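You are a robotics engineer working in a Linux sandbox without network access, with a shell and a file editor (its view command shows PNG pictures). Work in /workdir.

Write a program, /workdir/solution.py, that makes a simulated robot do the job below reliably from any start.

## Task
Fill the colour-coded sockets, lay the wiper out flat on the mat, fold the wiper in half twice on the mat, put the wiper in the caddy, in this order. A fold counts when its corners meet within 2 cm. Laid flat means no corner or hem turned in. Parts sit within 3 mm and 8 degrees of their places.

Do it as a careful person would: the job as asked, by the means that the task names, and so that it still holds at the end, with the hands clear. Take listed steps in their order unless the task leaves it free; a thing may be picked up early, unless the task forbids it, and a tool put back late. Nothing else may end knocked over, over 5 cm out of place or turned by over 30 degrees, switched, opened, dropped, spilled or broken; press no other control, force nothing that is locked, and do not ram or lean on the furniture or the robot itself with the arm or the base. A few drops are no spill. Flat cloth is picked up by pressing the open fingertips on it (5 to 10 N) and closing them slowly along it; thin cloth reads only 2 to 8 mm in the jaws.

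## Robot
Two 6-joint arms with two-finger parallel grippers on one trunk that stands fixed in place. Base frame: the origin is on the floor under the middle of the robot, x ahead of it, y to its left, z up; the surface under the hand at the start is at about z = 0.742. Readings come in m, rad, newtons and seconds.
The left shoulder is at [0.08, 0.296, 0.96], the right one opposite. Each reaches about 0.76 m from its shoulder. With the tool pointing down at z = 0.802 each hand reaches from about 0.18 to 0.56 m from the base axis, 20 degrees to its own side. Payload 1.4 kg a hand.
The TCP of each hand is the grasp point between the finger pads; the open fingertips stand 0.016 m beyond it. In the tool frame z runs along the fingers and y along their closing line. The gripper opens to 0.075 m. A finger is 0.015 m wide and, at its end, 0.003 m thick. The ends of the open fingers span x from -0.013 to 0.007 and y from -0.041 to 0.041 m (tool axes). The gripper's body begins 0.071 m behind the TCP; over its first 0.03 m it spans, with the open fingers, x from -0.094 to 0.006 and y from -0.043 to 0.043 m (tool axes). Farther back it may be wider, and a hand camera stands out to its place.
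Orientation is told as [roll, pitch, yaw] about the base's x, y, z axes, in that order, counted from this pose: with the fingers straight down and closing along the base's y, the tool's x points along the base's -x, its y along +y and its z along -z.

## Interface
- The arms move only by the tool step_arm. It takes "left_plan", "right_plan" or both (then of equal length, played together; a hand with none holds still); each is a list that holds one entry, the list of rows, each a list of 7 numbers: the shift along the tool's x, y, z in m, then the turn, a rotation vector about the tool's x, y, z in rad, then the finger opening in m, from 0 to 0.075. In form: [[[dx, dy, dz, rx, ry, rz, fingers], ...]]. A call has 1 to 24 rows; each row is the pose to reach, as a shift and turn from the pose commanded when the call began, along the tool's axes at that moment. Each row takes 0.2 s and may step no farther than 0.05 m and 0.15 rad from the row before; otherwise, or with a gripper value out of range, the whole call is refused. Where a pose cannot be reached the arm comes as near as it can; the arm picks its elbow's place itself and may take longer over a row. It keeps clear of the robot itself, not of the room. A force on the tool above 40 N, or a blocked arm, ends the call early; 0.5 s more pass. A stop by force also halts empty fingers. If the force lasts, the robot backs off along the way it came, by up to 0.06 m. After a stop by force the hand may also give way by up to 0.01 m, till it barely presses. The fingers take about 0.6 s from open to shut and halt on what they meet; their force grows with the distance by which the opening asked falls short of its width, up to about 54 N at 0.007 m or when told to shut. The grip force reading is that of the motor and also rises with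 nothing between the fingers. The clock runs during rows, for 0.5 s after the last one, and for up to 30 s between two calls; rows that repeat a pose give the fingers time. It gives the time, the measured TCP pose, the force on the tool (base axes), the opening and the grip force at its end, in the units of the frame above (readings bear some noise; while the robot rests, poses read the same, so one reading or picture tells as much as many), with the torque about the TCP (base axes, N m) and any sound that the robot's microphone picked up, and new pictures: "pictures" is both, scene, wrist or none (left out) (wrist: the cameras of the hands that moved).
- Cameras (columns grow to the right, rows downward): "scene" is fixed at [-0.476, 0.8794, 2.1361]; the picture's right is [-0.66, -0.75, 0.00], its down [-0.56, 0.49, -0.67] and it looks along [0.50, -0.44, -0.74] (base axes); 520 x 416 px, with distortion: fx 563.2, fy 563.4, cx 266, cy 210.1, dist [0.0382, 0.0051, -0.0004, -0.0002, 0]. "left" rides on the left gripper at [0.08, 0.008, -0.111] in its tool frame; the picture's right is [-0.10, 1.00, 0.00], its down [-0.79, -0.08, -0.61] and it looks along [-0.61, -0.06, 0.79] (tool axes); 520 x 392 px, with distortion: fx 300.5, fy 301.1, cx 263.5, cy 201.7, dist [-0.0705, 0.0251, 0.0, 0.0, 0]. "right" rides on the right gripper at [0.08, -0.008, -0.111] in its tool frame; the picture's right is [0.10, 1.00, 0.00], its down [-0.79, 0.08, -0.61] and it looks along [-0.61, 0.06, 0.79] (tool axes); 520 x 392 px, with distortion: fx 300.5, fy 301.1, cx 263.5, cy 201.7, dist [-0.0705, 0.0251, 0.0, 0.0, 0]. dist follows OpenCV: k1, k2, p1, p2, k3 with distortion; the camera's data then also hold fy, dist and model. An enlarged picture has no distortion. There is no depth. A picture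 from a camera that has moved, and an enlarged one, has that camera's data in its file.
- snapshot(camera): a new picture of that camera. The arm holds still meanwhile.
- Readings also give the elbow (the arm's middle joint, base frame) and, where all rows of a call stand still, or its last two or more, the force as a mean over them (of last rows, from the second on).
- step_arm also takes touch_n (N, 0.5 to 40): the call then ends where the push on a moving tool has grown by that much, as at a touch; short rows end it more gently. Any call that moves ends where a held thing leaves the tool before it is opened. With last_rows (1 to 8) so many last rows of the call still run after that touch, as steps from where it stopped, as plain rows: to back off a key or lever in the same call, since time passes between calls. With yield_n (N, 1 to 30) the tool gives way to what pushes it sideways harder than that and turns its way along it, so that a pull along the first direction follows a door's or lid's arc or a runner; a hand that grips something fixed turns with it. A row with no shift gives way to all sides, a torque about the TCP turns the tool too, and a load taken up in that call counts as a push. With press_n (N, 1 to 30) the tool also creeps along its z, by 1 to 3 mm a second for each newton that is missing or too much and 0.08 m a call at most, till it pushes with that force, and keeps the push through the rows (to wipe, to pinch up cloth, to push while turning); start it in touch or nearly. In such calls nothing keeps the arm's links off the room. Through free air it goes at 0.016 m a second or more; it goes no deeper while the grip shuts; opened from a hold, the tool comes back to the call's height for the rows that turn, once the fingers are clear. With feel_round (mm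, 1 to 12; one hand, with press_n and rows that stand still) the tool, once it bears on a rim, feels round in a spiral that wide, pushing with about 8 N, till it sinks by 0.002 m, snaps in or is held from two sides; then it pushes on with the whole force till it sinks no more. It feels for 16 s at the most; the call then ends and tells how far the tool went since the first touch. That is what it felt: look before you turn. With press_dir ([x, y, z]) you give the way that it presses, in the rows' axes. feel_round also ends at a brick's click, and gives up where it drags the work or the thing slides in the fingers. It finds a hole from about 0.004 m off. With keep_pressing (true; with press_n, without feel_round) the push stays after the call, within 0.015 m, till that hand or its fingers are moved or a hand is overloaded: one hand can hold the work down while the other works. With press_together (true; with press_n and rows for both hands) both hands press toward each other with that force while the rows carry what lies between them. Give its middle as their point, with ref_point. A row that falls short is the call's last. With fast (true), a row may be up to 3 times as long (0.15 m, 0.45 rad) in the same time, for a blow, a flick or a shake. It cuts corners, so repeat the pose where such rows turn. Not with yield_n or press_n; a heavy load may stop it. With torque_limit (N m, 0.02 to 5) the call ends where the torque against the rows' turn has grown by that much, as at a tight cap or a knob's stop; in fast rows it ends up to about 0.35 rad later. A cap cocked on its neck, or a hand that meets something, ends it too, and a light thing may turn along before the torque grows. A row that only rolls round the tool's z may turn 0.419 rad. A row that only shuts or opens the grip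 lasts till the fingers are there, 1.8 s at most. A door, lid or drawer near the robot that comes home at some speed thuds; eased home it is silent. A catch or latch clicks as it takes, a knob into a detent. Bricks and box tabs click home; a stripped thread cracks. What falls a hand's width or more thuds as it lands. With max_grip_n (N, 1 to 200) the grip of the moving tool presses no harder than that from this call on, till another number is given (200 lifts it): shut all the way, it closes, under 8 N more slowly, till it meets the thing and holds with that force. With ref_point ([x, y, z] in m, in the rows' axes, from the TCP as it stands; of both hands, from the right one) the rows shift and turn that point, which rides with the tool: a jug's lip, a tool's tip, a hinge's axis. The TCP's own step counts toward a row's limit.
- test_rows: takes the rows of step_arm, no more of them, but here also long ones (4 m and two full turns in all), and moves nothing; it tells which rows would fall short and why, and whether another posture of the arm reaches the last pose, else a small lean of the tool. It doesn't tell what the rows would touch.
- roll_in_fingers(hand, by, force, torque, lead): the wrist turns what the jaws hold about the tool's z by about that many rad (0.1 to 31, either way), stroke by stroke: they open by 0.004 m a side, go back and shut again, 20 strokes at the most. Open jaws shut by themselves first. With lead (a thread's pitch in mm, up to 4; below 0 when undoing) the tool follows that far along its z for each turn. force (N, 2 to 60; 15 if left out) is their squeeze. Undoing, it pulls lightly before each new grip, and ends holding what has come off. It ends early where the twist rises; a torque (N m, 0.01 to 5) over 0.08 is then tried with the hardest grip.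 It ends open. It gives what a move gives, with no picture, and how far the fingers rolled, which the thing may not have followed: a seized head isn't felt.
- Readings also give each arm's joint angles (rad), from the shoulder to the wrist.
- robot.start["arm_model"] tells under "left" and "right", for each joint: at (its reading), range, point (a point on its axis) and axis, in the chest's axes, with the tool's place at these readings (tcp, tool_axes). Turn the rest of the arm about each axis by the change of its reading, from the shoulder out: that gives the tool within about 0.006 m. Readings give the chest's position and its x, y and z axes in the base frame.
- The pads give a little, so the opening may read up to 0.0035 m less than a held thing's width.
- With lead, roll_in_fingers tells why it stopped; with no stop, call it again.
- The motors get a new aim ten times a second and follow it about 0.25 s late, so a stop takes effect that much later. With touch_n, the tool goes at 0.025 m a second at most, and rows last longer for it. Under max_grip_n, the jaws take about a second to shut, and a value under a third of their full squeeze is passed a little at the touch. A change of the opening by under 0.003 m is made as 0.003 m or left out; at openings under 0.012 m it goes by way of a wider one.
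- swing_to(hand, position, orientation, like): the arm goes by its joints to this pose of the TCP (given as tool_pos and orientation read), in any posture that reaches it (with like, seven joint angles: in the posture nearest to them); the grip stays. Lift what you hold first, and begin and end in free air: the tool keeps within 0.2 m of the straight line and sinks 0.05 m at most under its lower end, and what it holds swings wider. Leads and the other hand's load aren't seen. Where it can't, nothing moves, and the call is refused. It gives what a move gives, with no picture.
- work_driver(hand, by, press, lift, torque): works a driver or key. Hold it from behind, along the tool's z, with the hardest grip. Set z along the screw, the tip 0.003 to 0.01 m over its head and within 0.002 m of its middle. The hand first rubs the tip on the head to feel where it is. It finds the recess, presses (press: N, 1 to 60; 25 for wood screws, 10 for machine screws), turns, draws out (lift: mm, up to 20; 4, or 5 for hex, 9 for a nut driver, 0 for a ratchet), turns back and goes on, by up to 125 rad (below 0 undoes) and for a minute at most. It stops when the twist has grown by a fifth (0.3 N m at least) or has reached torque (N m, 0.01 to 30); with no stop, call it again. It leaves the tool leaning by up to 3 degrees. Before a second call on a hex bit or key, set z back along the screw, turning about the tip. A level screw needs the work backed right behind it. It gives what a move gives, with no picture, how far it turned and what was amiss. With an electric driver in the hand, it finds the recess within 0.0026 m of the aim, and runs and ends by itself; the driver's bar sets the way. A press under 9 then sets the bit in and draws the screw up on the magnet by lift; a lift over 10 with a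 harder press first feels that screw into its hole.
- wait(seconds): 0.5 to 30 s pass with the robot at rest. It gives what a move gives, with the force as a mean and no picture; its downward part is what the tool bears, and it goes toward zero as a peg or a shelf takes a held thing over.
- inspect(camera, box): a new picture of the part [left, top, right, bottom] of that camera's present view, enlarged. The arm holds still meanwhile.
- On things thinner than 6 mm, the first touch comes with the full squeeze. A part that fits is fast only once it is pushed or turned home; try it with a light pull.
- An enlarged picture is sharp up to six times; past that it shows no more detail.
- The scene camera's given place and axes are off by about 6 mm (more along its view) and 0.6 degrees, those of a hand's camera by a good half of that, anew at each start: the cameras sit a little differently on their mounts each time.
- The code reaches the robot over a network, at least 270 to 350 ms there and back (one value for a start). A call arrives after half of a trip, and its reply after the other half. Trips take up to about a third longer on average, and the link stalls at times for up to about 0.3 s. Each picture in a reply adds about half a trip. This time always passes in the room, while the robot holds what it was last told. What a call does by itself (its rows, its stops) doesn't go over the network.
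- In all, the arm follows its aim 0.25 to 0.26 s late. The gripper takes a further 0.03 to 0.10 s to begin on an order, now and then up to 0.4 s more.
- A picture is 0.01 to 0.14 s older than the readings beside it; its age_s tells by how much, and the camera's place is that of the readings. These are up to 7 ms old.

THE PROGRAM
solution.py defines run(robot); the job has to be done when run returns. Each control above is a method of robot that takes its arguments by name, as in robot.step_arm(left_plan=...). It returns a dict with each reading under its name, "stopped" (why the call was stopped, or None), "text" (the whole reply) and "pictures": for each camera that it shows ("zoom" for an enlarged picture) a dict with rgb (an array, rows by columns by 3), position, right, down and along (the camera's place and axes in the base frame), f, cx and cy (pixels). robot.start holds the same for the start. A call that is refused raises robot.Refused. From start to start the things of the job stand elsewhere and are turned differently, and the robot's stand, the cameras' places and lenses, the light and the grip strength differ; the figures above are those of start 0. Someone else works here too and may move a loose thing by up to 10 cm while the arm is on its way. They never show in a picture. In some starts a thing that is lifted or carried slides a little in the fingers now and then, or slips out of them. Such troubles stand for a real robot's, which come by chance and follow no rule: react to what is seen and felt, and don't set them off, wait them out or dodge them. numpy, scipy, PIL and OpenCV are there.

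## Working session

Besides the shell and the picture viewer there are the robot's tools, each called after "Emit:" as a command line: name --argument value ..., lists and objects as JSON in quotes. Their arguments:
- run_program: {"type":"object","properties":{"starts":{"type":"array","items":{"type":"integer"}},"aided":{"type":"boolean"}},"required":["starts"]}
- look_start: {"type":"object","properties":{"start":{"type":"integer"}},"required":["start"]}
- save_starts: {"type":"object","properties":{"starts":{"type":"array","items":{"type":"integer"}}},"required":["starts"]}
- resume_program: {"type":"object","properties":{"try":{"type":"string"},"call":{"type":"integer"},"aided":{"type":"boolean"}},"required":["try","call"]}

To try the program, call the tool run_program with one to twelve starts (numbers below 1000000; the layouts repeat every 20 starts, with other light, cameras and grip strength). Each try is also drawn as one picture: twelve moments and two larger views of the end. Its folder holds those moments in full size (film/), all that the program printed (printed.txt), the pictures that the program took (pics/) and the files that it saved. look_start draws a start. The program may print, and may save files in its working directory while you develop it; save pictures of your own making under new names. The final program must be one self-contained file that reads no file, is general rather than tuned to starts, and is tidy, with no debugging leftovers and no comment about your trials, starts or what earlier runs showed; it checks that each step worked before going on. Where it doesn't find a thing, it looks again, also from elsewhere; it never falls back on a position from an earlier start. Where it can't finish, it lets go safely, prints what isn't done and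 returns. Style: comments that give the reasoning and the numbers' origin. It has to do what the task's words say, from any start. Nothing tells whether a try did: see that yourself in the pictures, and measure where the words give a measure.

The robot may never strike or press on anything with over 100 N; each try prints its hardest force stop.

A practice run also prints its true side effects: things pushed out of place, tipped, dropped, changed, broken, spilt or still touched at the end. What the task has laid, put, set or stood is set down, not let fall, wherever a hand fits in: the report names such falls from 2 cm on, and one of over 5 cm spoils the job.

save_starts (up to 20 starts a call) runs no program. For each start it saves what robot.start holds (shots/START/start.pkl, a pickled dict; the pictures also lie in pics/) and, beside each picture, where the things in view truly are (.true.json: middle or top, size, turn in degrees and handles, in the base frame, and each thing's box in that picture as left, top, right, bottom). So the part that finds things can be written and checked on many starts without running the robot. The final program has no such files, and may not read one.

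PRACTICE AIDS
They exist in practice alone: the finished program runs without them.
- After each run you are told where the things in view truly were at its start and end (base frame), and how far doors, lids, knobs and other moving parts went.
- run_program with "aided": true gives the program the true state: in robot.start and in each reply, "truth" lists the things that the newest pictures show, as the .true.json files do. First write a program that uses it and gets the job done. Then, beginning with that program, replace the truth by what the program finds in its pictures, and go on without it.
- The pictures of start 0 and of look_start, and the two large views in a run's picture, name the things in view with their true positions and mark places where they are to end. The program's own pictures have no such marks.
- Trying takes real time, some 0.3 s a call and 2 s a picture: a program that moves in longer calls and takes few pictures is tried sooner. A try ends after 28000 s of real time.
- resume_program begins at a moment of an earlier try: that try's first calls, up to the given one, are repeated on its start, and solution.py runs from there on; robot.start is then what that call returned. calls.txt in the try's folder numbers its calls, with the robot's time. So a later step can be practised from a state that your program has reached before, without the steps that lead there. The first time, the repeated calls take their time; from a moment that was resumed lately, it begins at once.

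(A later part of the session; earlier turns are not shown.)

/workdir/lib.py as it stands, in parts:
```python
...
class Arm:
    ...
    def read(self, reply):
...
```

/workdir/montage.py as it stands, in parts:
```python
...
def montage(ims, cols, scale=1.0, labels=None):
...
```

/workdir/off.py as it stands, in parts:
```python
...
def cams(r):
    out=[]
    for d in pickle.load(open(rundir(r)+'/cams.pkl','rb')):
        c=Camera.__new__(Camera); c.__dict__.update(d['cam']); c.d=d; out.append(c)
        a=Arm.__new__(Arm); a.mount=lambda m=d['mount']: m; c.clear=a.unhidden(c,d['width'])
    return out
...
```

```bash
cd /workdir && cat src/20_arm.py src/60_wiper.py
```

```text
# ---------------------------------------------------------------------------------------------
# The arms: joint model, calibration and motion
# ---------------------------------------------------------------------------------------------

JOINTS = [0, 1, 3, 4, 5, 6]     # of the seven angles read, the third belongs to no joint
DEG = np.pi / 180

# What is unknown of an arm, as (typical value, spread); both come from fitting this model to
# pictures of the mat's grid.  The wrist's zero points are by far the largest part.
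ERRORS = np.array(
    [(0, s * DEG) for s in (0.7, 0.7, 0.7, 4, 2, 3)]                    # 0-5   joint zeros
    + [(0, s) for s in (0.02, 0.015, 0.004)]                            # 6-8   place of the arm's foot
    + [(0, 0.4 * DEG), (-0.9 * DEG, 0.3 * DEG)]                         # 9-10  lean of that foot
    + [(0, s) for s in (0.003, 0.003, 0.005)]                           # 11-13 camera on its mount
    + [(0, 0.3 * DEG)] * 3                                              # 14-16 turn of that camera
    + [(0.33 * DEG, 0.15 * DEG)] * 2                                    # 17-18 wrist sag per N m
    + [(0.16 * DEG, 0.06 * DEG)])                                       # 19    half the gears' play
STIFFNESS = np.array([80, 80, 80, 12, 12, 12])   # N m per rad, from pressing on the mat
# The open fingers' corners that the camera sees outermost: the opening and one finger's thickness apart.
APEXES = np.array([[0.0065, -0.039, -0.0012], [0.0065, 0.039, -0.0012]])
# Hulls of a shut finger and of the gripper's body, from the fingertips, as the hand's camera shows them.
FINGER = np.array([(x, y, z) for z, far, thick in ((0.001, -0.004, 0.004), (-0.08, -0.068, 0.028))
                   for x in (0.0075, far) for y in (-0.001, thick)])
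PALM = np.array([(x, y, z) for x, z, half in ((0.01, -0.073, 0.068), (-0.06, -0.065, 0.068), (-0.06, -0.125, 0.07),
                                              (0.01, -0.11, 0.05)) for y in (-half, half)])
DECK = 0.16, 0.865      # the front and the top of the robot's own deck, as the hands' cameras show them


def hand_room(p, R, opening, points):
    """How far a hand at this pose, with its camera, stays from the nearest of the points."""
    x, y, z = ((np.reshape(points, (-1, 3)) - p) @ R).T
    y, up = np.abs(y), np.maximum(-z, 0)

    def outside(*gaps):
        return np.linalg.norm([np.maximum(np.maximum(low, high), 0) for low, high in gaps], axis=0)

    # A finger is a wedge: going up, it gains 0.7 mm in breadth and 0.32 mm in thickness per mm.
    finger = outside((-0.013 - 0.7 * up - x, x - 0.008), (opening / 2 - y, y - opening / 2 - 0.003 - 0.32 * up),
                     (z, up - 0.09))
    body = outside((-0.094 - x, x - 0.01), (y - 0.07, 0), (0.072 - up, 0))
    camera = outside((-x, x - 0.1), (y - 0.025, 0), (0.12 - up, 0))
    return np.min([finger, body, camera], initial=1.0)


class Arm:
    """Turns what one arm reads into where its hand truly is, and back."""

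    def __init__(self, start, name):
        self.name = name
        self.side = 1 if name == "left" else -1
        model = start["arm_model"][name]
        origin, axes = np.array(start["chest position"]), np.array(start["chest axes"]).T
        self.home = np.array(model["at"])[JOINTS]
        self.limits = np.array(model["range"])[JOINTS]
        self.pivots = origin + np.array(model["point"])[JOINTS] @ axes.T
        self.axes = unit(np.array(model["axis"])[JOINTS] @ axes.T)
        self.home_R = orthonormal(axes @ np.array(model["tool_axes"]).T)
        self.home_p = origin + axes @ model["tcp"] + self.home_R @ TIP
        self.foot = self.pivots[0, :2]

        self.errors = ERRORS[:, 0].copy()
        self.sightings = []         # (joint angles, their last directions, camera as read, camera as seen)
        self.apex_rays = None       # directions of the open fingertips in the camera's frame
        self.casts = []             # the colour cast of each picture that has shown the table
        self.q = self.home
        self.way = np.zeros(6)
        self.read(start)
        self.command = self.read_p, self.read_R
        self.anchored = False       # whether the command is known exactly
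        self.gap = OPEN
        camera = Camera(start["pictures"][name])
        self.lens = camera
        self.mount_p = self.read_R.T @ (camera.p - self.read_p)
        self.mount_R = self.read_R.T @ camera.R

    def read(self, reply):
        def value(key):
            return np.array(reply[f"{self.name}_{key}"], float)

        q = value("joint angles")[JOINTS]
        self.way = np.clip(self.way + (q - self.q) / 0.003, -1, 1)     # the play is crossed in about 0.006 rad
        self.stretched = min(self.q[2], q[2]) < 0.75
        self.q = q
        self.read_R = Rotation.from_euler("xyz", value("orientation")).as_matrix() @ DOWN
        self.read_p = value("tool_pos") + self.read_R @ TIP
        self.force = value("ft_force")
        self.width = float(value("finger_gap"))

    def chain(self, q):
        """Fingertip pose, joint axes and joint points at the angles q (which may be stacked)."""
        R, t = np.eye(3), np.zeros(3)
        axes, pivots = [], []
        for j in range(6):
            axes.append(np.broadcast_to(R @ self.axes[j], q.shape[:-1] + (3,)))
            pivots.append(np.broadcast_to(R @ self.pivots[j] + t, q.shape[:-1] + (3,)))
            R = R @ turn((q[..., j, None] - self.home[j]) * self.axes[j])
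            t = pivots[-1] - R @ self.pivots[j]
        return R @ self.home_p + t, R @ self.home_R, np.stack(axes, -2), np.stack(pivots, -2)

    def correct(self, p, R, q, way=0.0, errors=None):
        """The true fingertip pose for a pose read at the angles q."""
        e = self.errors if errors is None else errors
        p0, R0, axes, pivots = self.chain(q)
        # The hand's weight (about 0.7 kg, 0.1 m behind the tips, and two 0.4 kg motors) bends the
        # wrist and, where it outweighs friction, settles which side of its play a joint rests on.
        arm = 0.7 * ((p0 + R0 @ [-0.04, 0, -0.106])[..., None, :] - pivots)
        arm[..., 3, :] += 0.4 * (pivots[..., 4, :] + pivots[..., 5, :] - 2 * pivots[..., 3, :])
        arm[..., 4, :] += 0.4 * (pivots[..., 5, :] - pivots[..., 4, :])
        load = (np.cross(arm, -9.81 * UP) * axes).sum(-1) * [1, 0, 0, 1, 1, 1]
        play = e[19] * np.tanh((load - 0.05 * way) / 0.04) * [1, 0, 0, 1, 1, 1]
        p1, R1, _, _ = self.chain(q + e[:6] + load * [0, 0, 0, e[17], e[18], 0] + play)
        lean = turn([e[9], e[10], 0])
        change = lean @ R1 @ np.swapaxes(R0, -1, -2)
        p1 = self.pivots[0] + (p1 - self.pivots[0]) @ lean.T + e[6:9]
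        return p1 + (change @ (p - p0)[..., None])[..., 0], change @ R

    @property
    def pose(self):
        return self.correct(self.read_p, self.read_R, self.q, self.way)

    def mount(self, errors=None):
        """The camera's true place and axes in the fingertips' frame."""
        e = self.errors if errors is None else errors
        return self.mount_p + e[11:14], turn(e[14:17]) @ self.mount_R

    def camera_at(self, p, R, camera=None):
        """This hand's camera with the fingertips truly at the given pose."""
        mount_p, mount_R = self.mount()
        return (camera or self.lens).placed(p + R @ mount_p, R @ mount_R)

    def pose_of(self, camera):
        """The fingertip pose that goes with a true pose of this hand's camera."""
        mount_p, mount_R = self.mount()
        R = camera.R @ mount_R.T
        return camera.p - R @ mount_p, R

    def true_camera(self, picture):
        camera = Camera(picture)
        cast = colour_cast(camera.rgb)
        if cast is not None:
            self.casts.append(cast)
        camera.rgb = without_cast(camera.rgb, np.median(self.casts or [[0, 0]], 0))
        R = camera.R @ self.mount_R.T
        p = camera.p - R @ self.mount_p
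        true = self.camera_at(*self.correct(p, R, self.q, self.way), camera)
        true.reading = self.q, self.way, p, R
        true.clear = self.unhidden(camera, self.width)
        if true.p[0] < DECK[0] + 0.02:      # from here the deck may be in the way
            size = camera.rgb.shape[1::-1]
            pixels = plane_grid(np.divide(size, 2), np.divide(size, 2), 4).transpose(1, 0, 2)
            past_deck = (true.on_plane(pixels, DECK[1])[..., 0] > DECK[0] + 0.003).astype(np.uint8)
            true.clear &= cv2.resize(past_deck, size) > 0
        return true

    def unhidden(self, camera, opening):
        """The pixels of this hand's camera that its own gripper leaves free."""
        view = self.camera_at(np.zeros(3), np.eye(3), camera)
        hidden = np.zeros(camera.rgb.shape[:2], np.uint8)
        for corners in (FINGER + [0, opening / 2, 0], (FINGER + [0, opening / 2, 0]) * [1, -1, 1], PALM):
            cv2.fillConvexPoly(hidden, cv2.convexHull(np.round(view.pixel(corners)).astype(np.int32)), 1)
        return hidden == 0

    def learn(self, seen):
        """Refits the errors with one more picture whose true pose is known."""
        self.sightings.append((*seen.reading, seen.p, seen.R))
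        self.refit()

    def refit(self):
        q, way, p, R, seen_p, seen_R = map(np.array, zip(*self.sightings))

        def misfit(scaled, trust):
            e = ERRORS[:, 0] + scaled * ERRORS[:, 1]
            true_p, true_R = self.correct(p, R, q, way, e)
            mount_p, mount_R = self.mount(e)
            # A grid picture gives the camera's pose to about 0.5 mm and 0.1 degrees.
            each = np.hstack([(true_p + true_R @ mount_p - seen_p) / 0.0005,
                              rotvec(true_R @ mount_R @ np.swapaxes(seen_R, 1, 2)) / (0.1 * DEG)])
            rest = [scaled]
            if self.apex_rays is not None:
                rays = self.apex_rays @ mount_R.T
                rays = rays / rays[:, 2:]
                apex = mount_p + rays.mean(0) * np.ptp(APEXES[:, 1]) / np.ptp(rays[:, 1])
                rest.append((apex - APEXES.mean(0)) / [0.0005, 0.0004, 0.0008])
            return np.concatenate([(each * trust[:, None]).ravel(), *rest])

        scaled, trust = (self.errors - ERRORS[:, 0]) / ERRORS[:, 1], np.ones(len(q))
        for _ in range(3):      # pictures that disagree with the others count for less each round
            scaled = least_squares(misfit, scaled, args=(trust,), max_nfev=4).x
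            each = misfit(scaled, np.ones(len(q)))[:6 * len(q)].reshape(-1, 6)
            trust = 1 / np.sqrt(1 + (each ** 2).mean(1) / 4)
        self.errors = ERRORS[:, 0] + scaled * ERRORS[:, 1]

    def solve(self, p, R, q=None):
        """Joint angles, as read, that truly put the fingertips at the pose; None if out of reach."""
        q = self.q if q is None else q
        for _ in range(25):
            p0, R0, axes, pivots = self.chain(q)
            p1, R1 = self.correct(p0, R0, q)
            miss = np.r_[p - p1, 0.2 * rotvec(R @ R1.T)]        # 0.2 m: about the hand's length
            if np.linalg.norm(miss) < 1e-4:
                return q
            jacobian = np.vstack([np.cross(axes, p0 - pivots).T, 0.2 * axes.T])
            step = np.linalg.solve(jacobian.T @ jacobian + 1e-5 * np.eye(6), jacobian.T @ miss)
            moved = np.clip(q + step * min(1, 0.5 / np.abs(step).max()), *self.limits.T)
            moved[2] = max(moved[2], 0.3)       # the elbow is straight at about 0.24 rad; stay above it
            if np.abs(moved - q).max() < 1e-5:
                break
            q = moved
        return None

    def strain(self, q, force):
        """By how much the soft joints must be commanded past q to press straight down with a force."""
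        p, _, axes, pivots = self.chain(q)
        return -force * np.cross(axes, p - pivots)[:, 2] / STIFFNESS

    def ease(self, p, R):
        """How far (rad) the pose keeps every joint from its end and the elbow from straight."""
        q = self.solve(p, R, self.home)
        if q is None:
            return -1.0
        return min((q - self.limits[:, 0]).min(), (self.limits[:, 1] - q).min(), (q[2] - 0.45) / 2)

    def least_lean(self, points, axes, least=0.0):
        """The smallest lean for which the hand, turned to axes(lean), reaches all the points; else 0.7."""
        for lean in np.arange(least, 0.66, 0.075):
            if all(self.ease(p, axes(lean)) > 0.03 for p in points):
                return lean
        return 0.7

    def least_tilt(self, points, yaw, least=0.0, roll=0.0):
        return self.least_lean(points, lambda tilt: tool(yaw, tilt, roll), least)

    def outward(self, point):
        """The direction in which the arm points when it reaches for a point."""
        return angle_of(np.asarray(point)[:2] - self.foot)


class Rig:
    """Both arms and the robot's calls, in true coordinates."""

    def __init__(self, robot):
        self.robot = robot
        self.left, self.right = self.arms = Arm(robot.start, "left"), Arm(robot.start, "right")
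        self.scene = Camera(robot.start["pictures"]["scene"])
        self.mat = None             # the mat's middle, once it is found

    def step(self, rows, **options):
        """One call of step_arm; `rows` maps each arm that moves to its rows."""
        plans = {f"{arm.name}_plan": [[[float(v) for v in row] for row in plan]] for arm, plan in rows.items()}
        try:
            reply = self.robot.step_arm(**plans, pictures="none", **options)
        except self.robot.Refused as refusal:
            raise Unfinished(f"a move was refused: {refusal}") from None
        for arm in self.arms:
            arm.read(reply)
        for arm, plan in rows.items():
            arm.gap = float(plan[-1][6])
        return reply

    def follow(self, paths, **options):
        """Runs each arm through its list of (place, axes, opening), all lists equally long.

        A fourth entry, if there is one, is a force (N) with which the tips are to press down there.
        Returns why the robot stopped early, or None.
        """
        aims = {}
        for arm, path in paths.items():
            q, aims[arm] = arm.q, []
            for p, R, gap, *press in path:
                q = arm.solve(p, R, q)
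                if q is None:
                    raise Unfinished(f"the {arm.name} hand can't reach {np.round(p, 3)}")
                p, R = arm.chain(q + arm.strain(q, sum(press)))[:2]
                aims[arm].append((p - R @ TIP, R, gap))
        rows = {arm: [(arm.command[0] - arm.command[1] @ TIP, arm.command[1], arm.gap)] for arm in aims}
        for i in range(len(path)):      # rows longer than the robot takes (0.05 m, 0.15 rad) are split
            pairs = {arm: (rows[arm][-1], aims[arm][i]) for arm in aims}
            count = int(max(max(dist(a[0], b[0]) / 0.048, np.linalg.norm(rotvec(a[1].T @ b[1])) / 0.145)
                            for a, b in pairs.values())) + 1
            for arm, (a, b) in pairs.items():
                rows[arm] += [(*between(a, b, (k + 1) / count), b[2]) for k in range(count)]
        for first in range(0, len(rows[arm]) - 1, 24):
            plans = {}
            for arm, plan in rows.items():
                p0, R0, _ = plan[first]
                plans[arm] = [[*(R0.T @ (p - p0)), *rotvec(R0.T @ R), gap] for p, R, gap in plan[first + 1:first + 25]]
            reply = self.step(plans, **options)
            stopped = reply["stopped"] or ("a row fell short" if "short" in reply["text"] else None)
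            for arm, plan in rows.items():
                p, R, _ = plan[:first + 25][-1]
                arm.command = p + R @ TIP, R
            if stopped:
                # After a stop the robot takes the places reached as its command, for both arms.
                for arm in self.arms if reply["stopped"] else rows:
                    arm.command, arm.anchored = (arm.read_p, arm.read_R), False
                return stopped
        return None

    def line(self, goals, pace=0.04, hold=0):
        """Straight paths from the commanded poses to the goals, in rows of at most `pace` m."""
        starts, count = {}, 1
        for arm, (p, R, _) in goals.items():
            q = arm.solve(*arm.correct(*arm.command, arm.q))
            starts[arm] = p0, R0 = arm.correct(*arm.command, arm.q if q is None else q)
            count = max(count, dist(p, p0) / pace, np.linalg.norm(rotvec(R0.T @ R)) / min(0.12, 6 * pace))
        shares = np.r_[np.linspace(0, 1, int(np.ceil(count)) + 1)[1:], np.ones(hold)]
        paths = {}
        for arm, (p, R, gap) in goals.items():
            paths[arm] = [(*between(starts[arm], (p, R), s), arm.gap if gap is None else gap) for s in shares]
        return paths

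    def move(self, goals, pace=0.04, hold=0, **options):
        """Moves arms straight to their (place, axes, opening); an opening of None stays."""
        return self.follow(self.line(goals, pace, hold), **options)

    def fly(self, goals, pace=0.04, hold=0, **options):
        """A move that ends in free air, and must not be stopped."""
        stopped = self.move(goals, pace, hold, **options)
        if stopped:
            raise Unfinished(f"a move was cut short: {stopped}")
        for arm, (p, _, _) in goals.items():
            if not arm.anchored and p[2] > MAT_Z + 0.07:
                self.anchor(arm)

    def withdraw(self, arms, height, pace=0.04):
        """Raises hands to a height.  Where that is out of reach, they come more upright, or else draw in."""
        goals = {}
        for arm in arms:
            p, R = arm.pose
            for share, back in [(share, 0) for share in (0, 0.3, 0.6, 1)] + [(0, 0.015 * k) for k in range(1, 10)]:
                goals[arm] = (at(p[:2] - back * heading(arm.outward(p)), max(p[2], height)),
                              turn(share * np.cross(UP, R[:, 2])) @ R, None)
                if arm.ease(*goals[arm][:2]) > 0.01:
                    break
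        self.fly(goals, pace)

    def anchor(self, arm):
        """Rows count from the last command, which a stop leaves uncertain; a swing names it outright."""
        p, R = arm.command
        try:
            reply = self.robot.swing_to(hand=arm.name, position=(p - R @ TIP).tolist(), like=np.insert(arm.q, 2, 0).tolist(),
                                        orientation=Rotation.from_matrix(R @ DOWN).as_euler("xyz").tolist())
        except self.robot.Refused:
            return
        arm.read(reply)
        arm.anchored = True

    def allows(self, arm, poses):
        """Whether the robot would take a hand through these poses; it keeps it clear of its own body."""
        (p0, R0), q, rows = arm.command, arm.q, []
        for p, R in poses:
            q = arm.solve(p, R, q)
            if q is None:
                return False
            p, R = arm.chain(q)[:2]
            rows.append([float(v) for v in (*(R0.T @ (p - R @ TIP - p0 + R0 @ TIP)), *rotvec(R0.T @ R), arm.gap)])
        return "short" not in self.robot.test_rows(**{f"{arm.name}_plan": [rows]})["text"]

    def grip(self, openings, rows=3, **options):
        """Sets the fingers without moving the arms."""
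        return self.step({arm: [[0] * 6 + [gap]] * rows for arm, gap in openings.items()}, **options)

    def look(self, arm, box=None):
        """A picture from a hand, enlarged to `box` if given, with the camera's true pose."""
        if arm.stretched:       # a move to or from a nearly straight elbow leaves the wrist swinging for a second
            arm.read(self.robot.wait(seconds=1.2))
        if box is None:
            return arm.true_camera(self.robot.snapshot(camera=arm.name)["pictures"][arm.name])
        return arm.true_camera(self.robot.inspect(camera=arm.name, box=[int(v) for v in box])["pictures"]["zoom"])


# ---------------------------------------------------------------------------------------------
# The wiper, as the cameras show it
# ---------------------------------------------------------------------------------------------

WIPER = np.array([0.338, 0.278])        # its sides, measured in pictures
HEM_Z = MAT_Z + 0.002
PACKET_Z = MAT_Z + 0.005


def red_on_plane(cameras, points):
    """Which of the points the cameras see, and which of those as red."""
    seen = red = 0
    for camera in cameras:
        pixels = camera.pixel(points)
        # Glancing views blur the hem, so they count for less.
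        weight = (sample(camera.clear, pixels) > 0.99) * (camera.p[2] - MAT_Z) / dist(points, camera.p) ** 3
        seen, red = seen + weight, red + weight * sample(colour_masks(camera.rgb)["red"], pixels)
    return seen > 0, red > 0.5 * seen


def corner_seen(camera, near, outward):
    """Where a picture shows a corner of the wiper that was within 4 cm of `near`."""
    grid = plane_grid(near, 0.05, 0.001)
    points = grid[opened(red_on_plane([camera], at(grid, HEM_Z))[1], 1)]
    if len(points) < 30:
        raise Unfinished("the wiper's end has been drawn away")
    return points[np.argsort(points @ outward)[-10:]].mean(0) + 0.002 * outward


def edge_seen(camera, near, outward):
    """Where a picture from straight above shows an edge of the packet that was within 2 cm of `near`."""
    steps = plane_grid([0, 0], [0.025, 0.01], 0.0005)
    seen, red = red_on_plane([camera], at(near + steps @ [outward, across(outward)], PACKET_Z))
    if not 0.1 < red.mean() < 0.9 or seen.mean() < 0.95:
        raise Unfinished("the wiper's edge doesn't show")
    return near + 0.05 * (red.mean() - 0.5) * outward


def top_hem_seen(camera, near, inward):
    """Where a picture from straight above shows the packet's top hem: at the innermost step from shade to red."""
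    steps = plane_grid([0.009, 0], [0.023, 0.003], 0.0005)
    colours = camera.sample(camera.rgb, at(near + steps @ [inward, across(inward)], MAT_Z + 0.014)).mean(1)
    rise = np.log((colours[4:, 0] + 8) / (colours[:-4, 0] + 8)) * (tints(colours[4:])[0] > 0.25)
    peaks = (rise >= 0.5 * rise.max()) & (rise == ndimage.maximum_filter1d(rise, 7))
    return near + steps[2:-2, 0, 0][peaks][-1] * inward


class Outline:
    """The wiper seen from above, and the four-sided figure that fits it best."""

    def __init__(self, cameras, near, z=HEM_Z):
        grid = plane_grid(near, 0.4, 0.002)
        seen, red = red_on_plane(cameras, at(grid, z))
        pieces = ndimage.label(opened(red, 1))[0]
        largest = pieces == np.bincount(pieces.ravel(), minlength=2)[1:].argmax() + 1
        # Highlights on ridges are too pale to count as red; the slits and holes that they leave are filled.
        cloth = ndimage.binary_fill_holes(ndimage.binary_closing(largest, disc(4)))
        self.z, self.area = z, cloth.sum() * 0.002 ** 2
        self.found = self.area > 0.004      # the red gauge shows a third of that at most
        if not self.found:
            return
        around = grown(cloth, 1) & ~cloth
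        self.points, self.unseen = grid[cloth], grid[around & ~seen]
        self.hem = grid[around & seen | cloth & grown(around & seen, 1)]

        box = cv2.boxPoints(cv2.minAreaRect(self.points.astype(np.float32))).astype(float)
        self.corners = box[np.argsort(np.arctan2(*(box - box.mean(0)).T[::-1]))]
        for scale in (0.008, 0.003):
            self.fit_sides(scale)
        self.centre = self.corners.mean(0)

    def depths(self, points):
        """How far points lie inside each side."""
        inward = across(unit(np.roll(self.corners, -1, 0) - self.corners))
        return ((points[..., None, :] - self.corners) * inward).sum(-1)

    def fit_sides(self, scale):
        depths, lines = self.depths(self.hem), []
        for i, (a, b) in enumerate(zip(self.corners, np.roll(self.corners, -1, 0))):
            mine = depths.argmin(1) == i
            share, depth = (self.hem[mine] - a) @ (b - a) / dist(a, b) ** 2, depths[mine, i]
            ends = least_squares(lambda e: np.r_[e[0] + share * (e[1] - e[0]) - depth, 0.3 * e], [0, 0],
                                 loss="soft_l1", f_scale=scale, x_scale=0.01).x
            lines.append(np.cross(*at([a, b] + ends[:, None] * across(unit(b - a)), 1.0)))
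        crossings = np.cross(np.roll(lines, 1, 0), lines)
        self.corners = crossings[:, :2] / crossings[:, 2:]

    def facing(self, ahead):
        """Orders the corners near left, near right, far right, far left, looking about along `ahead`."""
        first = np.argmax(unit(self.corners - np.roll(self.corners, 1, 0)) @ -ahead)
        self.corners = near_left, near_right, far_right, far_left = np.roll(self.corners, -first, 0)
        along, aside = far_left + far_right - near_left - near_right, near_left + far_left - near_right - far_right
        self.size = np.array([dist(along, 0), dist(aside, 0)]) / 2
        self.ahead = unit(unit(along) - across(unit(aside)))
        self.left = across(self.ahead)
        return self

    def flaw(self):
        """How far the hem strays from the figure, and how much of each corner is missing."""
        return np.abs(self.depths(self.hem).min(1)).max(), dist(self.points[:, None], self.corners).min(0)

    def folds(self):
        """How often the wiper is folded, going by its size; None if it lies askew or crumpled."""
        stray, missing = self.flaw()
        for folds, size in enumerate((WIPER, WIPER * [0.5, 1], WIPER / 2)):
            if np.all(np.abs(self.size - size) < 0.016) and stray < 0.03 and missing.max() < 0.03:
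                return folds
        return None

    def agrees(self, camera):
        """Whether a later picture still shows the wiper here, to within 8 mm."""
        grid, z = plane_grid(self.centre, 0.3, 0.004), self.z
        seen, red = red_on_plane([camera], at(grid, z))
        seen &= dist(grid, camera.p[:2]) < 1.2 * (camera.p[2] - z)
        depth = self.depths(grid).min(-1)
        # Folds stand up to 22 mm high, and so hide more of the mat than they lie on.
        raised = self.depths(camera.on_plane(camera.pixel(at(grid, z)), z + 0.022)).min(-1)
        # Where it catches the light it is paler, yet still redder than the table or the mat.
        pale = camera.sample(tints(smooth(camera.rgb, 0.7))[0], at(grid, z)) > 0.25
        wrong = seen & np.where(red, np.maximum(depth, raised) < -0.008, ~pale & (depth > 0.008)) & (depth > -0.04)
        return wrong.sum() < 40
```

```bash
cd /workdir && cat t33.py t35.py t49.py t41.py cdev.py c2.py dev.py; ls runs/185_start28 runs/185_start28/pics | head -80
```

```text
from off import *
from montage import montage
C=[(r,c) for r in sys.argv[3:] for c in cams(r) if c.d['zoom']]
cv2.imwrite('tmp/a.png',montage([np.ascontiguousarray(c.rgb[...,::-1]) for r,c in C],int(sys.argv[1]),float(sys.argv[2]),[f"{r} {c.d['n']} w{c.d['width']*1e3:.1f}" for r,c in C]))
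from off import *
from montage import montage
# ortho crops of the surveys: which = index of the 'seen' line among packets (0 first, -1 last); 's' = last strip
ims=[];lab=[]
which=sys.argv[1].split(',')
for d in sorted(sum([glob.glob(f'runs/{r}*') for r in sys.argv[2:]],[])):
    try: T=[l for l in open(d+'/trace.txt') if ' seen ' in l]
    except: continue
    Pk=[int(l.split()[0]) for l in T if 'folds2' in l]; St=[int(l.split()[0]) for l in T if 'folds1' in l]
    if not Pk: continue
    CC=cams(d)
    for w in which:
        try: n=St[-1] if w=='s' else Pk[int(w)]
        except: continue
        S=[c for c in CC if not c.d['zoom'] and n-9<=c.d['n']<=n and c.d['pose'][0][2]>0.9]
        W=np.array(S[-1].d['truth']['wiper']['own_corners'])[:,:2]+off(S[-1]); half=.16 if w=='s' else .11
        o=Outline(S,W.mean(0),PACKET_Z)
        g=plane_grid(o.centre,half,half/100)[::-1,::-1]; P3=at(g,PACKET_Z); acc=0;ws=1e-9
        for c in S:
            px=c.pixel(P3); k=((sample(c.clear,px)>0.99)*((c.p[2]-MAT_Z)/dist(P3,c.p)**3)**4)[...,None]; acc=acc+k*sample(c.rgb,px); ws=ws+k
        im=(acc/ws); im=np.clip((im-20)*1.25,0,255)
        ims.append(np.ascontiguousarray(im.astype(np.uint8)[...,::-1])); lab.append(d[5:].replace('start','')+':'+w)
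cv2.imwrite('tmp/a.png',montage(ims,6,1.0,lab))
import glob,cv2,json,sys
from montage import montage
sel=[f for r in sys.argv[3:] for f in sorted(glob.glob(f'runs/{r}*/pics/*zoom.png')) if json.load(open(f[:-4]+'.json'))['f']>1700]
cv2.imwrite('tmp/a.png',montage([cv2.imread(f) for f in sel],int(sys.argv[1]),float(sys.argv[2]),[f[5:8]+f[-13:-9] for f in sel]))
from off import *
from montage import montage
ims=[];lab=[]
for d in sorted(sum([glob.glob(f'runs/{r}*') for r in sys.argv[1:]],[])):
    for c in [c for c in cams(d) if 'ref' in c.d]:
        edge,left=c.d['ref']; st=plane_grid([0.012,0],[0.024,0.016],0.00016)
        im=c.sample(c.rgb,at(edge+st@[left,across(left)],MAT_Z+.014)).transpose(1,0,2)
        pr=np.log(im[70:130].mean((0,2))); im=np.ascontiguousarray(im.astype(np.uint8)[...,::-1])
        for i,v in enumerate(pr): cv2.circle(im,(i,int(100-(v-pr[-1])*120)),0,(0,255,255),-1)
        W=np.array(c.d['truth']['wiper']['own_corners']); 
        for w in W: cv2.circle(im,(int(((w[:2]+off(c)-edge)@left+.012)/.00016),195-int((w[2]-MAT_Z)*2000)),3,(255,255,255),-1)
        ims.append(im); lab.append(d[5:])
cv2.imwrite('tmp/a.png',montage(ims,4,1.0,lab))
def truth(rig):
    rig.robot.inspect(camera='scene',box=[0,0,520,416]); t=rig.robot.truth['wiper']; W=np.array(t['own_corners']); W[:,:2]+=offset(rig); return W,t
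def now(rig): return max(o.get('time_s',0) for _,_,o in rig.robot.log)
def rep(rig,tag,o=None):
    W,t=truth(rig); s=f"{rig.robot.base+len(rig.robot.log)-1} {tag} t{now(rig):.0f} "+str(np.round((W-[0,0,MAT_Z])*1000).astype(int).tolist()).replace(' ','')+f" top{(t['top_z']-MAT_Z)*1e3:.0f} w{rig.left.width*1e3:.1f},{rig.right.width*1e3:.1f}"
    if o is not None:
        f,m=o.flaw(); s+=f" | size{(o.size*1e3).round().astype(int)} flaw{f*1e3:.0f} {(m*1e3).round().astype(int)} err{(dist(W[:,None,:2],o.corners).min(1)*1e3).round().astype(int)} uns{len(o.unseen)} folds{o.folds()}"
    open('trace.txt','a').write(s+'\n')
    if VERBOSE: print(s)
    return W
SUM=[]
LAST=[np.zeros((3,3))]
def _mark(self,tag,o=None):
    if tag=='z':
        if P.get('pics'): a=self.rig.left; u,v=a.camera_at(*a.pose).pixel(a.pose[0]); self.rig.look(a,[u-100,v-70,u+100,v+80])
        return
    if tag=='zz':
        for a in self.rig.arms if P.get('pics2') else (): u,v=a.camera_at(*a.pose).pixel(a.pose[0]); self.rig.look(a,[u-110,v-60,u+110,v+105])
        return
    if tag[:4]=='even' and not VERBOSE: SUM.append(tag); return
    W=rep(self.rig,tag,o); d=np.sort(dist(W[:,None],W).ravel())*1e3; top=(self.rig.robot.truth['wiper']['top_z']-MAT_Z)*1e3
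    if o is not None:
        k=o.folds(); s=f'F{top:.0f}' if k==0 else f'S{d[6]:.0f}' if k==1 else f'P{d[-1]:.0f}' if k==2 else '?'
        if k==2:
            D=np.c_[(W[[2,3,0],:2]-W[1,:2])@np.c_[-o.left,o.ahead],W[[2,3,0],2]-W[1,2]]*1e3
            if np.abs(D-LAST[0]).max()>2.5: LAST[0]=D; s+='('+'|'.join(','.join(f'{v:.0f}' for v in r) for r in D)+')'
        SUM.append(s)
    elif tag[:3] in('in ','eve'): SUM.append(tag)
    if tag=='p2' and not getattr(self,'_p2',0): snaps(self.rig)
    if tag=='p2': self._p2=1-getattr(self,'_p2',0)
    if SNAPS and o is None: snaps(self.rig)
Folding.mark=_mark
def snaps(rig):
    for a in rig.arms: rig.look(a)
VERBOSE=1; SNAPS=0
Outline.z=PACKET_Z
_pa=Folding.put_away
def _put(self,o):
    c0=np.array(self.rig.robot.truth['caddy']['centre'][:2])
    try: _pa(self,o)
    finally: truth(self.rig); SUM.append(f"cad{dist(c0,self.rig.robot.truth['caddy']['centre'][:2])*1e3:.0f}")
Folding.put_away=_put
Arm.casts=[]

Folding.mishaps=Folding.nudges=0; Folding.askew=False
def _after(name,f):
    g=getattr(Folding,name)
    def h(self,*a,**k):
        r=g(self,*a,**k)
        try: f(self,r,*a)
        except (TypeError,KeyError,AttributeError,IndexError,ValueError) as e: print('devbug',repr(e))
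        return r
    setattr(Folding,name,h)
_after('survey',lambda s,r: s.mark('seen',r))
_after('pinch',lambda s,r,*a: (SUM.append('[%.1f,%.1f]'%(s.rig.left.width*1e3,s.rig.right.width*1e3)),s.mark('pinched')))
_after('flatten_hem',lambda s,r,*a: s.mark('flattened'))
_ths=top_hem_seen
def top_hem_seen(c,near,inward):
    r=_ths(c,near,inward); _CAMS[-1]['ref']=r,inward; SUM.append('h%.0f'%((r-near)@inward*1e3)); return r
VERBOSE=0
def startno(): return int(os.getcwd().split('start')[-1])
_adv=Folding.advance
def _advance(self):
    checkpoint(self.rig,'wiper'); return _adv(self)
Folding.advance=_advance
def experiment(tap):
    rig=begin(tap); r,l=rig.right,rig.left; tag=rig.tag
    try:
        if tag=='start': calibrate(rig); checkpoint(rig,'cal'); tag='cal'
        if tag=='cal':
            K=rig.kit=Kitting(rig); K.run(); park(rig,l); rig.fold=Folding(rig,K)
        rig.fold.run(); park(rig,l,r)
    except (SystemExit,Unfinished) as e: print('FAILED',e)
    finally: print(*SUM)
VAR=[dict()]


# ======================= DEV =======================
import pickle, time as _time, traceback, glob, os
np.set_printoptions(linewidth=200, suppress=True, precision=4)
class Tap:
    def __init__(s, robot): s._r=robot; s.start=robot.start; s.Refused=robot.Refused; s.log=[('start',{},robot.start)]; s.truth={}; s._t(robot.start); s.base=0
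    def _t(s,o):
        for t in o.get('truth',[]) or []: s.truth[t['name']+('_top' if 'top' in t else '')]=t
    def __getattr__(s,n):
        def f(**k):
            o=getattr(s._r,n)(**k); s.log.append((n,k,o)); s._t(o); return o
        return f
def _key(o): return np.r_[o['time_s']*0.01,o['left_joint angles'],o['right_joint angles']]
def checkpoint(rig,tag):
    r=rig.robot; o=r.wait(seconds=0.5); rig.robot=None
    n=r.base+len(r.log)-1
    blob=pickle.dumps((rig,r.start,r.truth,n,tag)); rig.robot=r
    f='/workdir/tmp/states/%d_%d'%(_time.time()*1000,os.getpid())
    open(f+'.pkl','wb').write(blob); np.save(f+'.npy',_key(o)); open('trace.txt','a').write(f'CP {tag} {n}\n')
def _rebind():
    import sys,types
    m=sys.modules.get(Rig.__module__)
    if m is None or getattr(m,'Rig',None) is not Rig:
        m=types.ModuleType(Rig.__module__); m.__dict__.update(globals()); sys.modules[Rig.__module__]=m
def begin(tap):
    _rebind()
    if tap.start['time_s']<0.01:
        rig=Rig(tap); rig.tag='start'; return rig
    k=_key(tap.start); fs=sorted(glob.glob('/workdir/tmp/states/*.npy'))[::-1]
    d=[np.abs(np.load(f)-k).max() for f in fs]; f=fs[int(np.argmin(d))]
    now=tap.start; exact=min(d)<0.002
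    if not exact:
        sp=tap._r.snapshot(camera='scene')['pictures']['scene']['position']
        for f in fs:
            rig,start,truth,n,tag=pickle.load(open(f[:-4]+'.pkl','rb'))
            if dist(rig.scene.p,sp)<1e-3: break
        else: raise SystemExit('no state')
        print('loose state',tag)
    rig,start,truth,n,tag=pickle.load(open(f[:-4]+'.pkl','rb'))
    tap.start=start; tap.truth={**truth,**tap.truth}; tap.base=n; rig.robot=tap; rig.tag=tag if exact else 'loose'
    for a in rig.arms:
        a.read(now); a.anchored=exact
        if not exact: a.command=a.read_p,a.read_R; a.gap=a.width
    return rig
def variant():
    n=int(open('/workdir/tmp/variant').read()); open('/workdir/tmp/variant','w').write(str(n+1)); print('variant',n); return n
def offset(rig): return rig.mat-np.array(rig.robot.truth['mat_top']['top'][:2])
def peek(rig,c=None,half=0.3):
    c=at(rig.mat+[-0.05,0],0.75) if c is None else c; p=rig.scene; u,v=p.pixel(c); w=p.f*half/((c-p.p)@p.R[:,2])
    rig.robot.inspect(camera='scene',box=[int(max(u-w,0)),int(max(v-0.8*w,0)),int(min(u+w,520)),int(min(v+0.8*w,416))])
    t=rig.robot.truth.get('wiper')
    if t: return np.array(t['own_corners'])[:,:2]+offset(rig)
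def tell(rig,tag,c=None,half=0.3):
    W=peek(rig,c,half); t=rig.robot.truth['wiper']; z=np.array(t['own_corners'])[:,2]-MAT_Z
    print(tag,np.round(np.c_[W,z]*1000).astype(int).tolist(),'top',round((t['top_z']-MAT_Z)*1000),t['lies_open'],'sides',np.round(dist(W,np.roll(W,1,0))*1000).astype(int),'gaps',[round(a.width*1000,1) for a in rig.arms])
    return W
_CAMS=[]; _look=Rig.look
def _spy(rig,arm,box=None):
    c=_look(rig,arm,box); r=rig.robot
    _CAMS.append(dict(cam=dict(c.__dict__),arm=arm.name,pose=arm.pose,width=arm.width,mount=arm.mount(),mat=rig.mat,truth=dict(r.truth),n=r.base+len(r.log)-1,note=getattr(rig,'note',''),zoom=box is not None)); return c
Rig.look=_spy
def run(robot):
    tap=Tap(robot)
    try: experiment(tap)
    except Exception: traceback.print_exc(limit=-3)
    finally: pickle.dump([(n,k,{a:b for a,b in o.items() if a!='pictures'}) for n,k,o in tap.log],open('log.pkl','wb')); pickle.dump(_CAMS,open('cams.pkl','wb'))
runs/185_start28:
calls.txt
cams.pkl
film
film.png
log.pkl
pics
printed.txt
solution.py
trace.txt

runs/185_start28/pics:
000_left.json
000_left.png
000_right.json
000_right.png
000_scene.json
000_scene.png
004_scene.json
004_scene.png
006_right.json
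006_right.png
009_right.json
009_right.png
011_right.json
011_right.png
012_zoom.json
012_zoom.png
015_right.json
015_right.png
016_zoom.json
016_zoom.png
018_right.json
018_right.png
019_zoom.json
019_zoom.png
022_right.json
022_right.png
023_zoom.json
023_zoom.png
027_left.json
027_left.png
030_left.json
030_left.png
034_left.json
034_left.png
036_zoom.json
036_zoom.png
040_left.json
040_left.png
041_zoom.json
041_zoom.png
045_left.json
045_left.png
047_zoom.json
047_zoom.png
051_left.json
051_left.png
052_zoom.json
052_zoom.png
058_left.json
058_left.png
060_left.json
060_left.png
063_left.json
063_left.png
067_zoom.json
067_zoom.png
075_zoom.json
075_zoom.png
078_zoom.json
078_zoom.png
086_left.json
086_left.png
089_zoom.json
089_zoom.png
097_zoom.json
097_zoom.png
100_zoom.json
100_zoom.png
```

```bash
cd /workdir && cat off.py montage.py; cat > t57.py <<'E'
from off import *
from montage import montage
import re
ims=[];lab=[]
for d in sys.argv[1:]:
    txt=open(d+'/printed.txt').read()
    tags=re.findall(r'(base|far|near|touch|saw|BAD):(-?[\d.]+)\(b(-?\d+)',txt)
    CC=cams(d); T=[l for l in open(d+'/trace.txt') if 'folds2' in l]; n0=int(T[0].split()[0])
    Z=[c for c in CC if c.d['zoom'] and c.d['n']>n0 and c.d['arm']=='left' and abs(c.d['width']-0.028)<0.002 and c.d['pose'][0][2]<0.77]
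    print(d,len(Z),len(tags))
    for c,t in list(zip(Z,tags))[:6]:
        ims.append(np.ascontiguousarray(c.rgb[...,::-1])); lab.append(d[-2:]+' '+' '.join(t))
cv2.imwrite('tmp/a.png',montage(ims,6,0.55,lab))
E
python t57.py runs/185_start{78,64,68,27,24,54}
```

```text
import pickle,glob,sys
from lib import *
np.set_printoptions(linewidth=200, suppress=True, precision=4)
def rundir(r): return sorted(glob.glob('runs/*'))[-1] if r=='last' else (r if r.startswith('runs') else glob.glob('runs/'+r+'*')[0])
def cams(r):
    out=[]
    for d in pickle.load(open(rundir(r)+'/cams.pkl','rb')):
        c=Camera.__new__(Camera); c.__dict__.update(d['cam']); c.d=d; out.append(c)
        a=Arm.__new__(Arm); a.mount=lambda m=d['mount']: m; c.clear=a.unhidden(c,d['width'])
    return out
def save(img,name='tmp/a.png'): cv2.imwrite(name,np.ascontiguousarray(np.clip(img,0,255).astype(np.uint8)[...,::-1]) if img.ndim==3 else np.clip(img,0,255).astype(np.uint8))
def start(s): return pickle.load(open(f'shots/{s}/start.pkl','rb'))
def off(c): return c.d['mat']-np.array(c.d['truth']['mat_top']['top'][:2])
def txy(c,name): return np.array(c.d['truth'][name]['centre'][:2])+off(c)
NAMES=['wax stick','red gauge','green gauge','tip brush','oil dropper']
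def crop_fit(c,p,foot,axis,text,size=200,half=45,extra=None):
    u,v=c.pixel(foot+axis*p.height/2); k=size/(2*half)
    M=np.array([[k,0,size/2-k*u],[0,k,size/2-k*v]]); im=cv2.warpAffine(c.rgb,M,(size,size),flags=cv2.INTER_CUBIC)
    if hasattr(c,'colours'):
        m=cv2.warpAffine(c.colours[p.colour].astype(np.uint8)*255,M,(size,size))>127; im[m^ndimage.binary_erosion(m)]=(0,255,255)
    W=p.wire(c,foot,axis)[0]
    if extra is not None: W=np.r_[W,extra]
    for q in c.pixel(W)@M[:,:2].T+M[:,2]: cv2.circle(im,(int(round(q[0])),int(round(q[1]))),0,(255,0,255),-1)
    cv2.putText(im,text,(2,12),0,0.42,(0,0,0),1); return im
def sheet(ims,cols):
    ims=ims+[ims[0]*0]*(-len(ims)%cols); save(np.vstack([np.hstack(ims[i:i+cols]) for i in range(0,len(ims),cols)]))
import lib,io
class _U(pickle.Unpickler):
    def find_class(s,m,n): return getattr(lib,n) if m=='<run_path>' else super().find_class(m,n)
def states(n=100): return [_U(open(f,'rb')).load() for f in sorted(glob.glob('tmp/states/*.pkl'))[-n:]]
import sys, cv2, numpy as np
def montage(ims, cols, scale=1.0, labels=None):
    out=[]
    h=max(i.shape[0] for i in ims); w=max(i.shape[1] for i in ims)
    for k,i in enumerate(ims):
        c=np.zeros((h,w,3),np.uint8); c[:i.shape[0],:i.shape[1]]=i
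        c=cv2.resize(c,None,fx=scale,fy=scale,interpolation=cv2.INTER_AREA if scale<1 else cv2.INTER_CUBIC)
        if labels: cv2.putText(c,str(labels[k]),(4,14),0,0.45,(0,255,255),1)
        out.append(c)
    while len(out)%cols: out.append(np.zeros_like(out[0]))
    return np.vstack([np.hstack(out[i:i+cols]) for i in range(0,len(out),cols)])
if __name__=='__main__':
    o,cols,scale=sys.argv[1],int(sys.argv[2]),float(sys.argv[3])
    fs=sys.argv[4:]
    cv2.imwrite(o,montage([cv2.imread(f) for f in fs],cols,scale,['/'.join(f.split('/')[-3::2]) for f in fs]))
runs/185_start78 19 19
runs/185_start64 6 6
runs/185_start68 6 6
runs/185_start27 6 6
runs/185_start24 11 11
runs/185_start54 18 18
```

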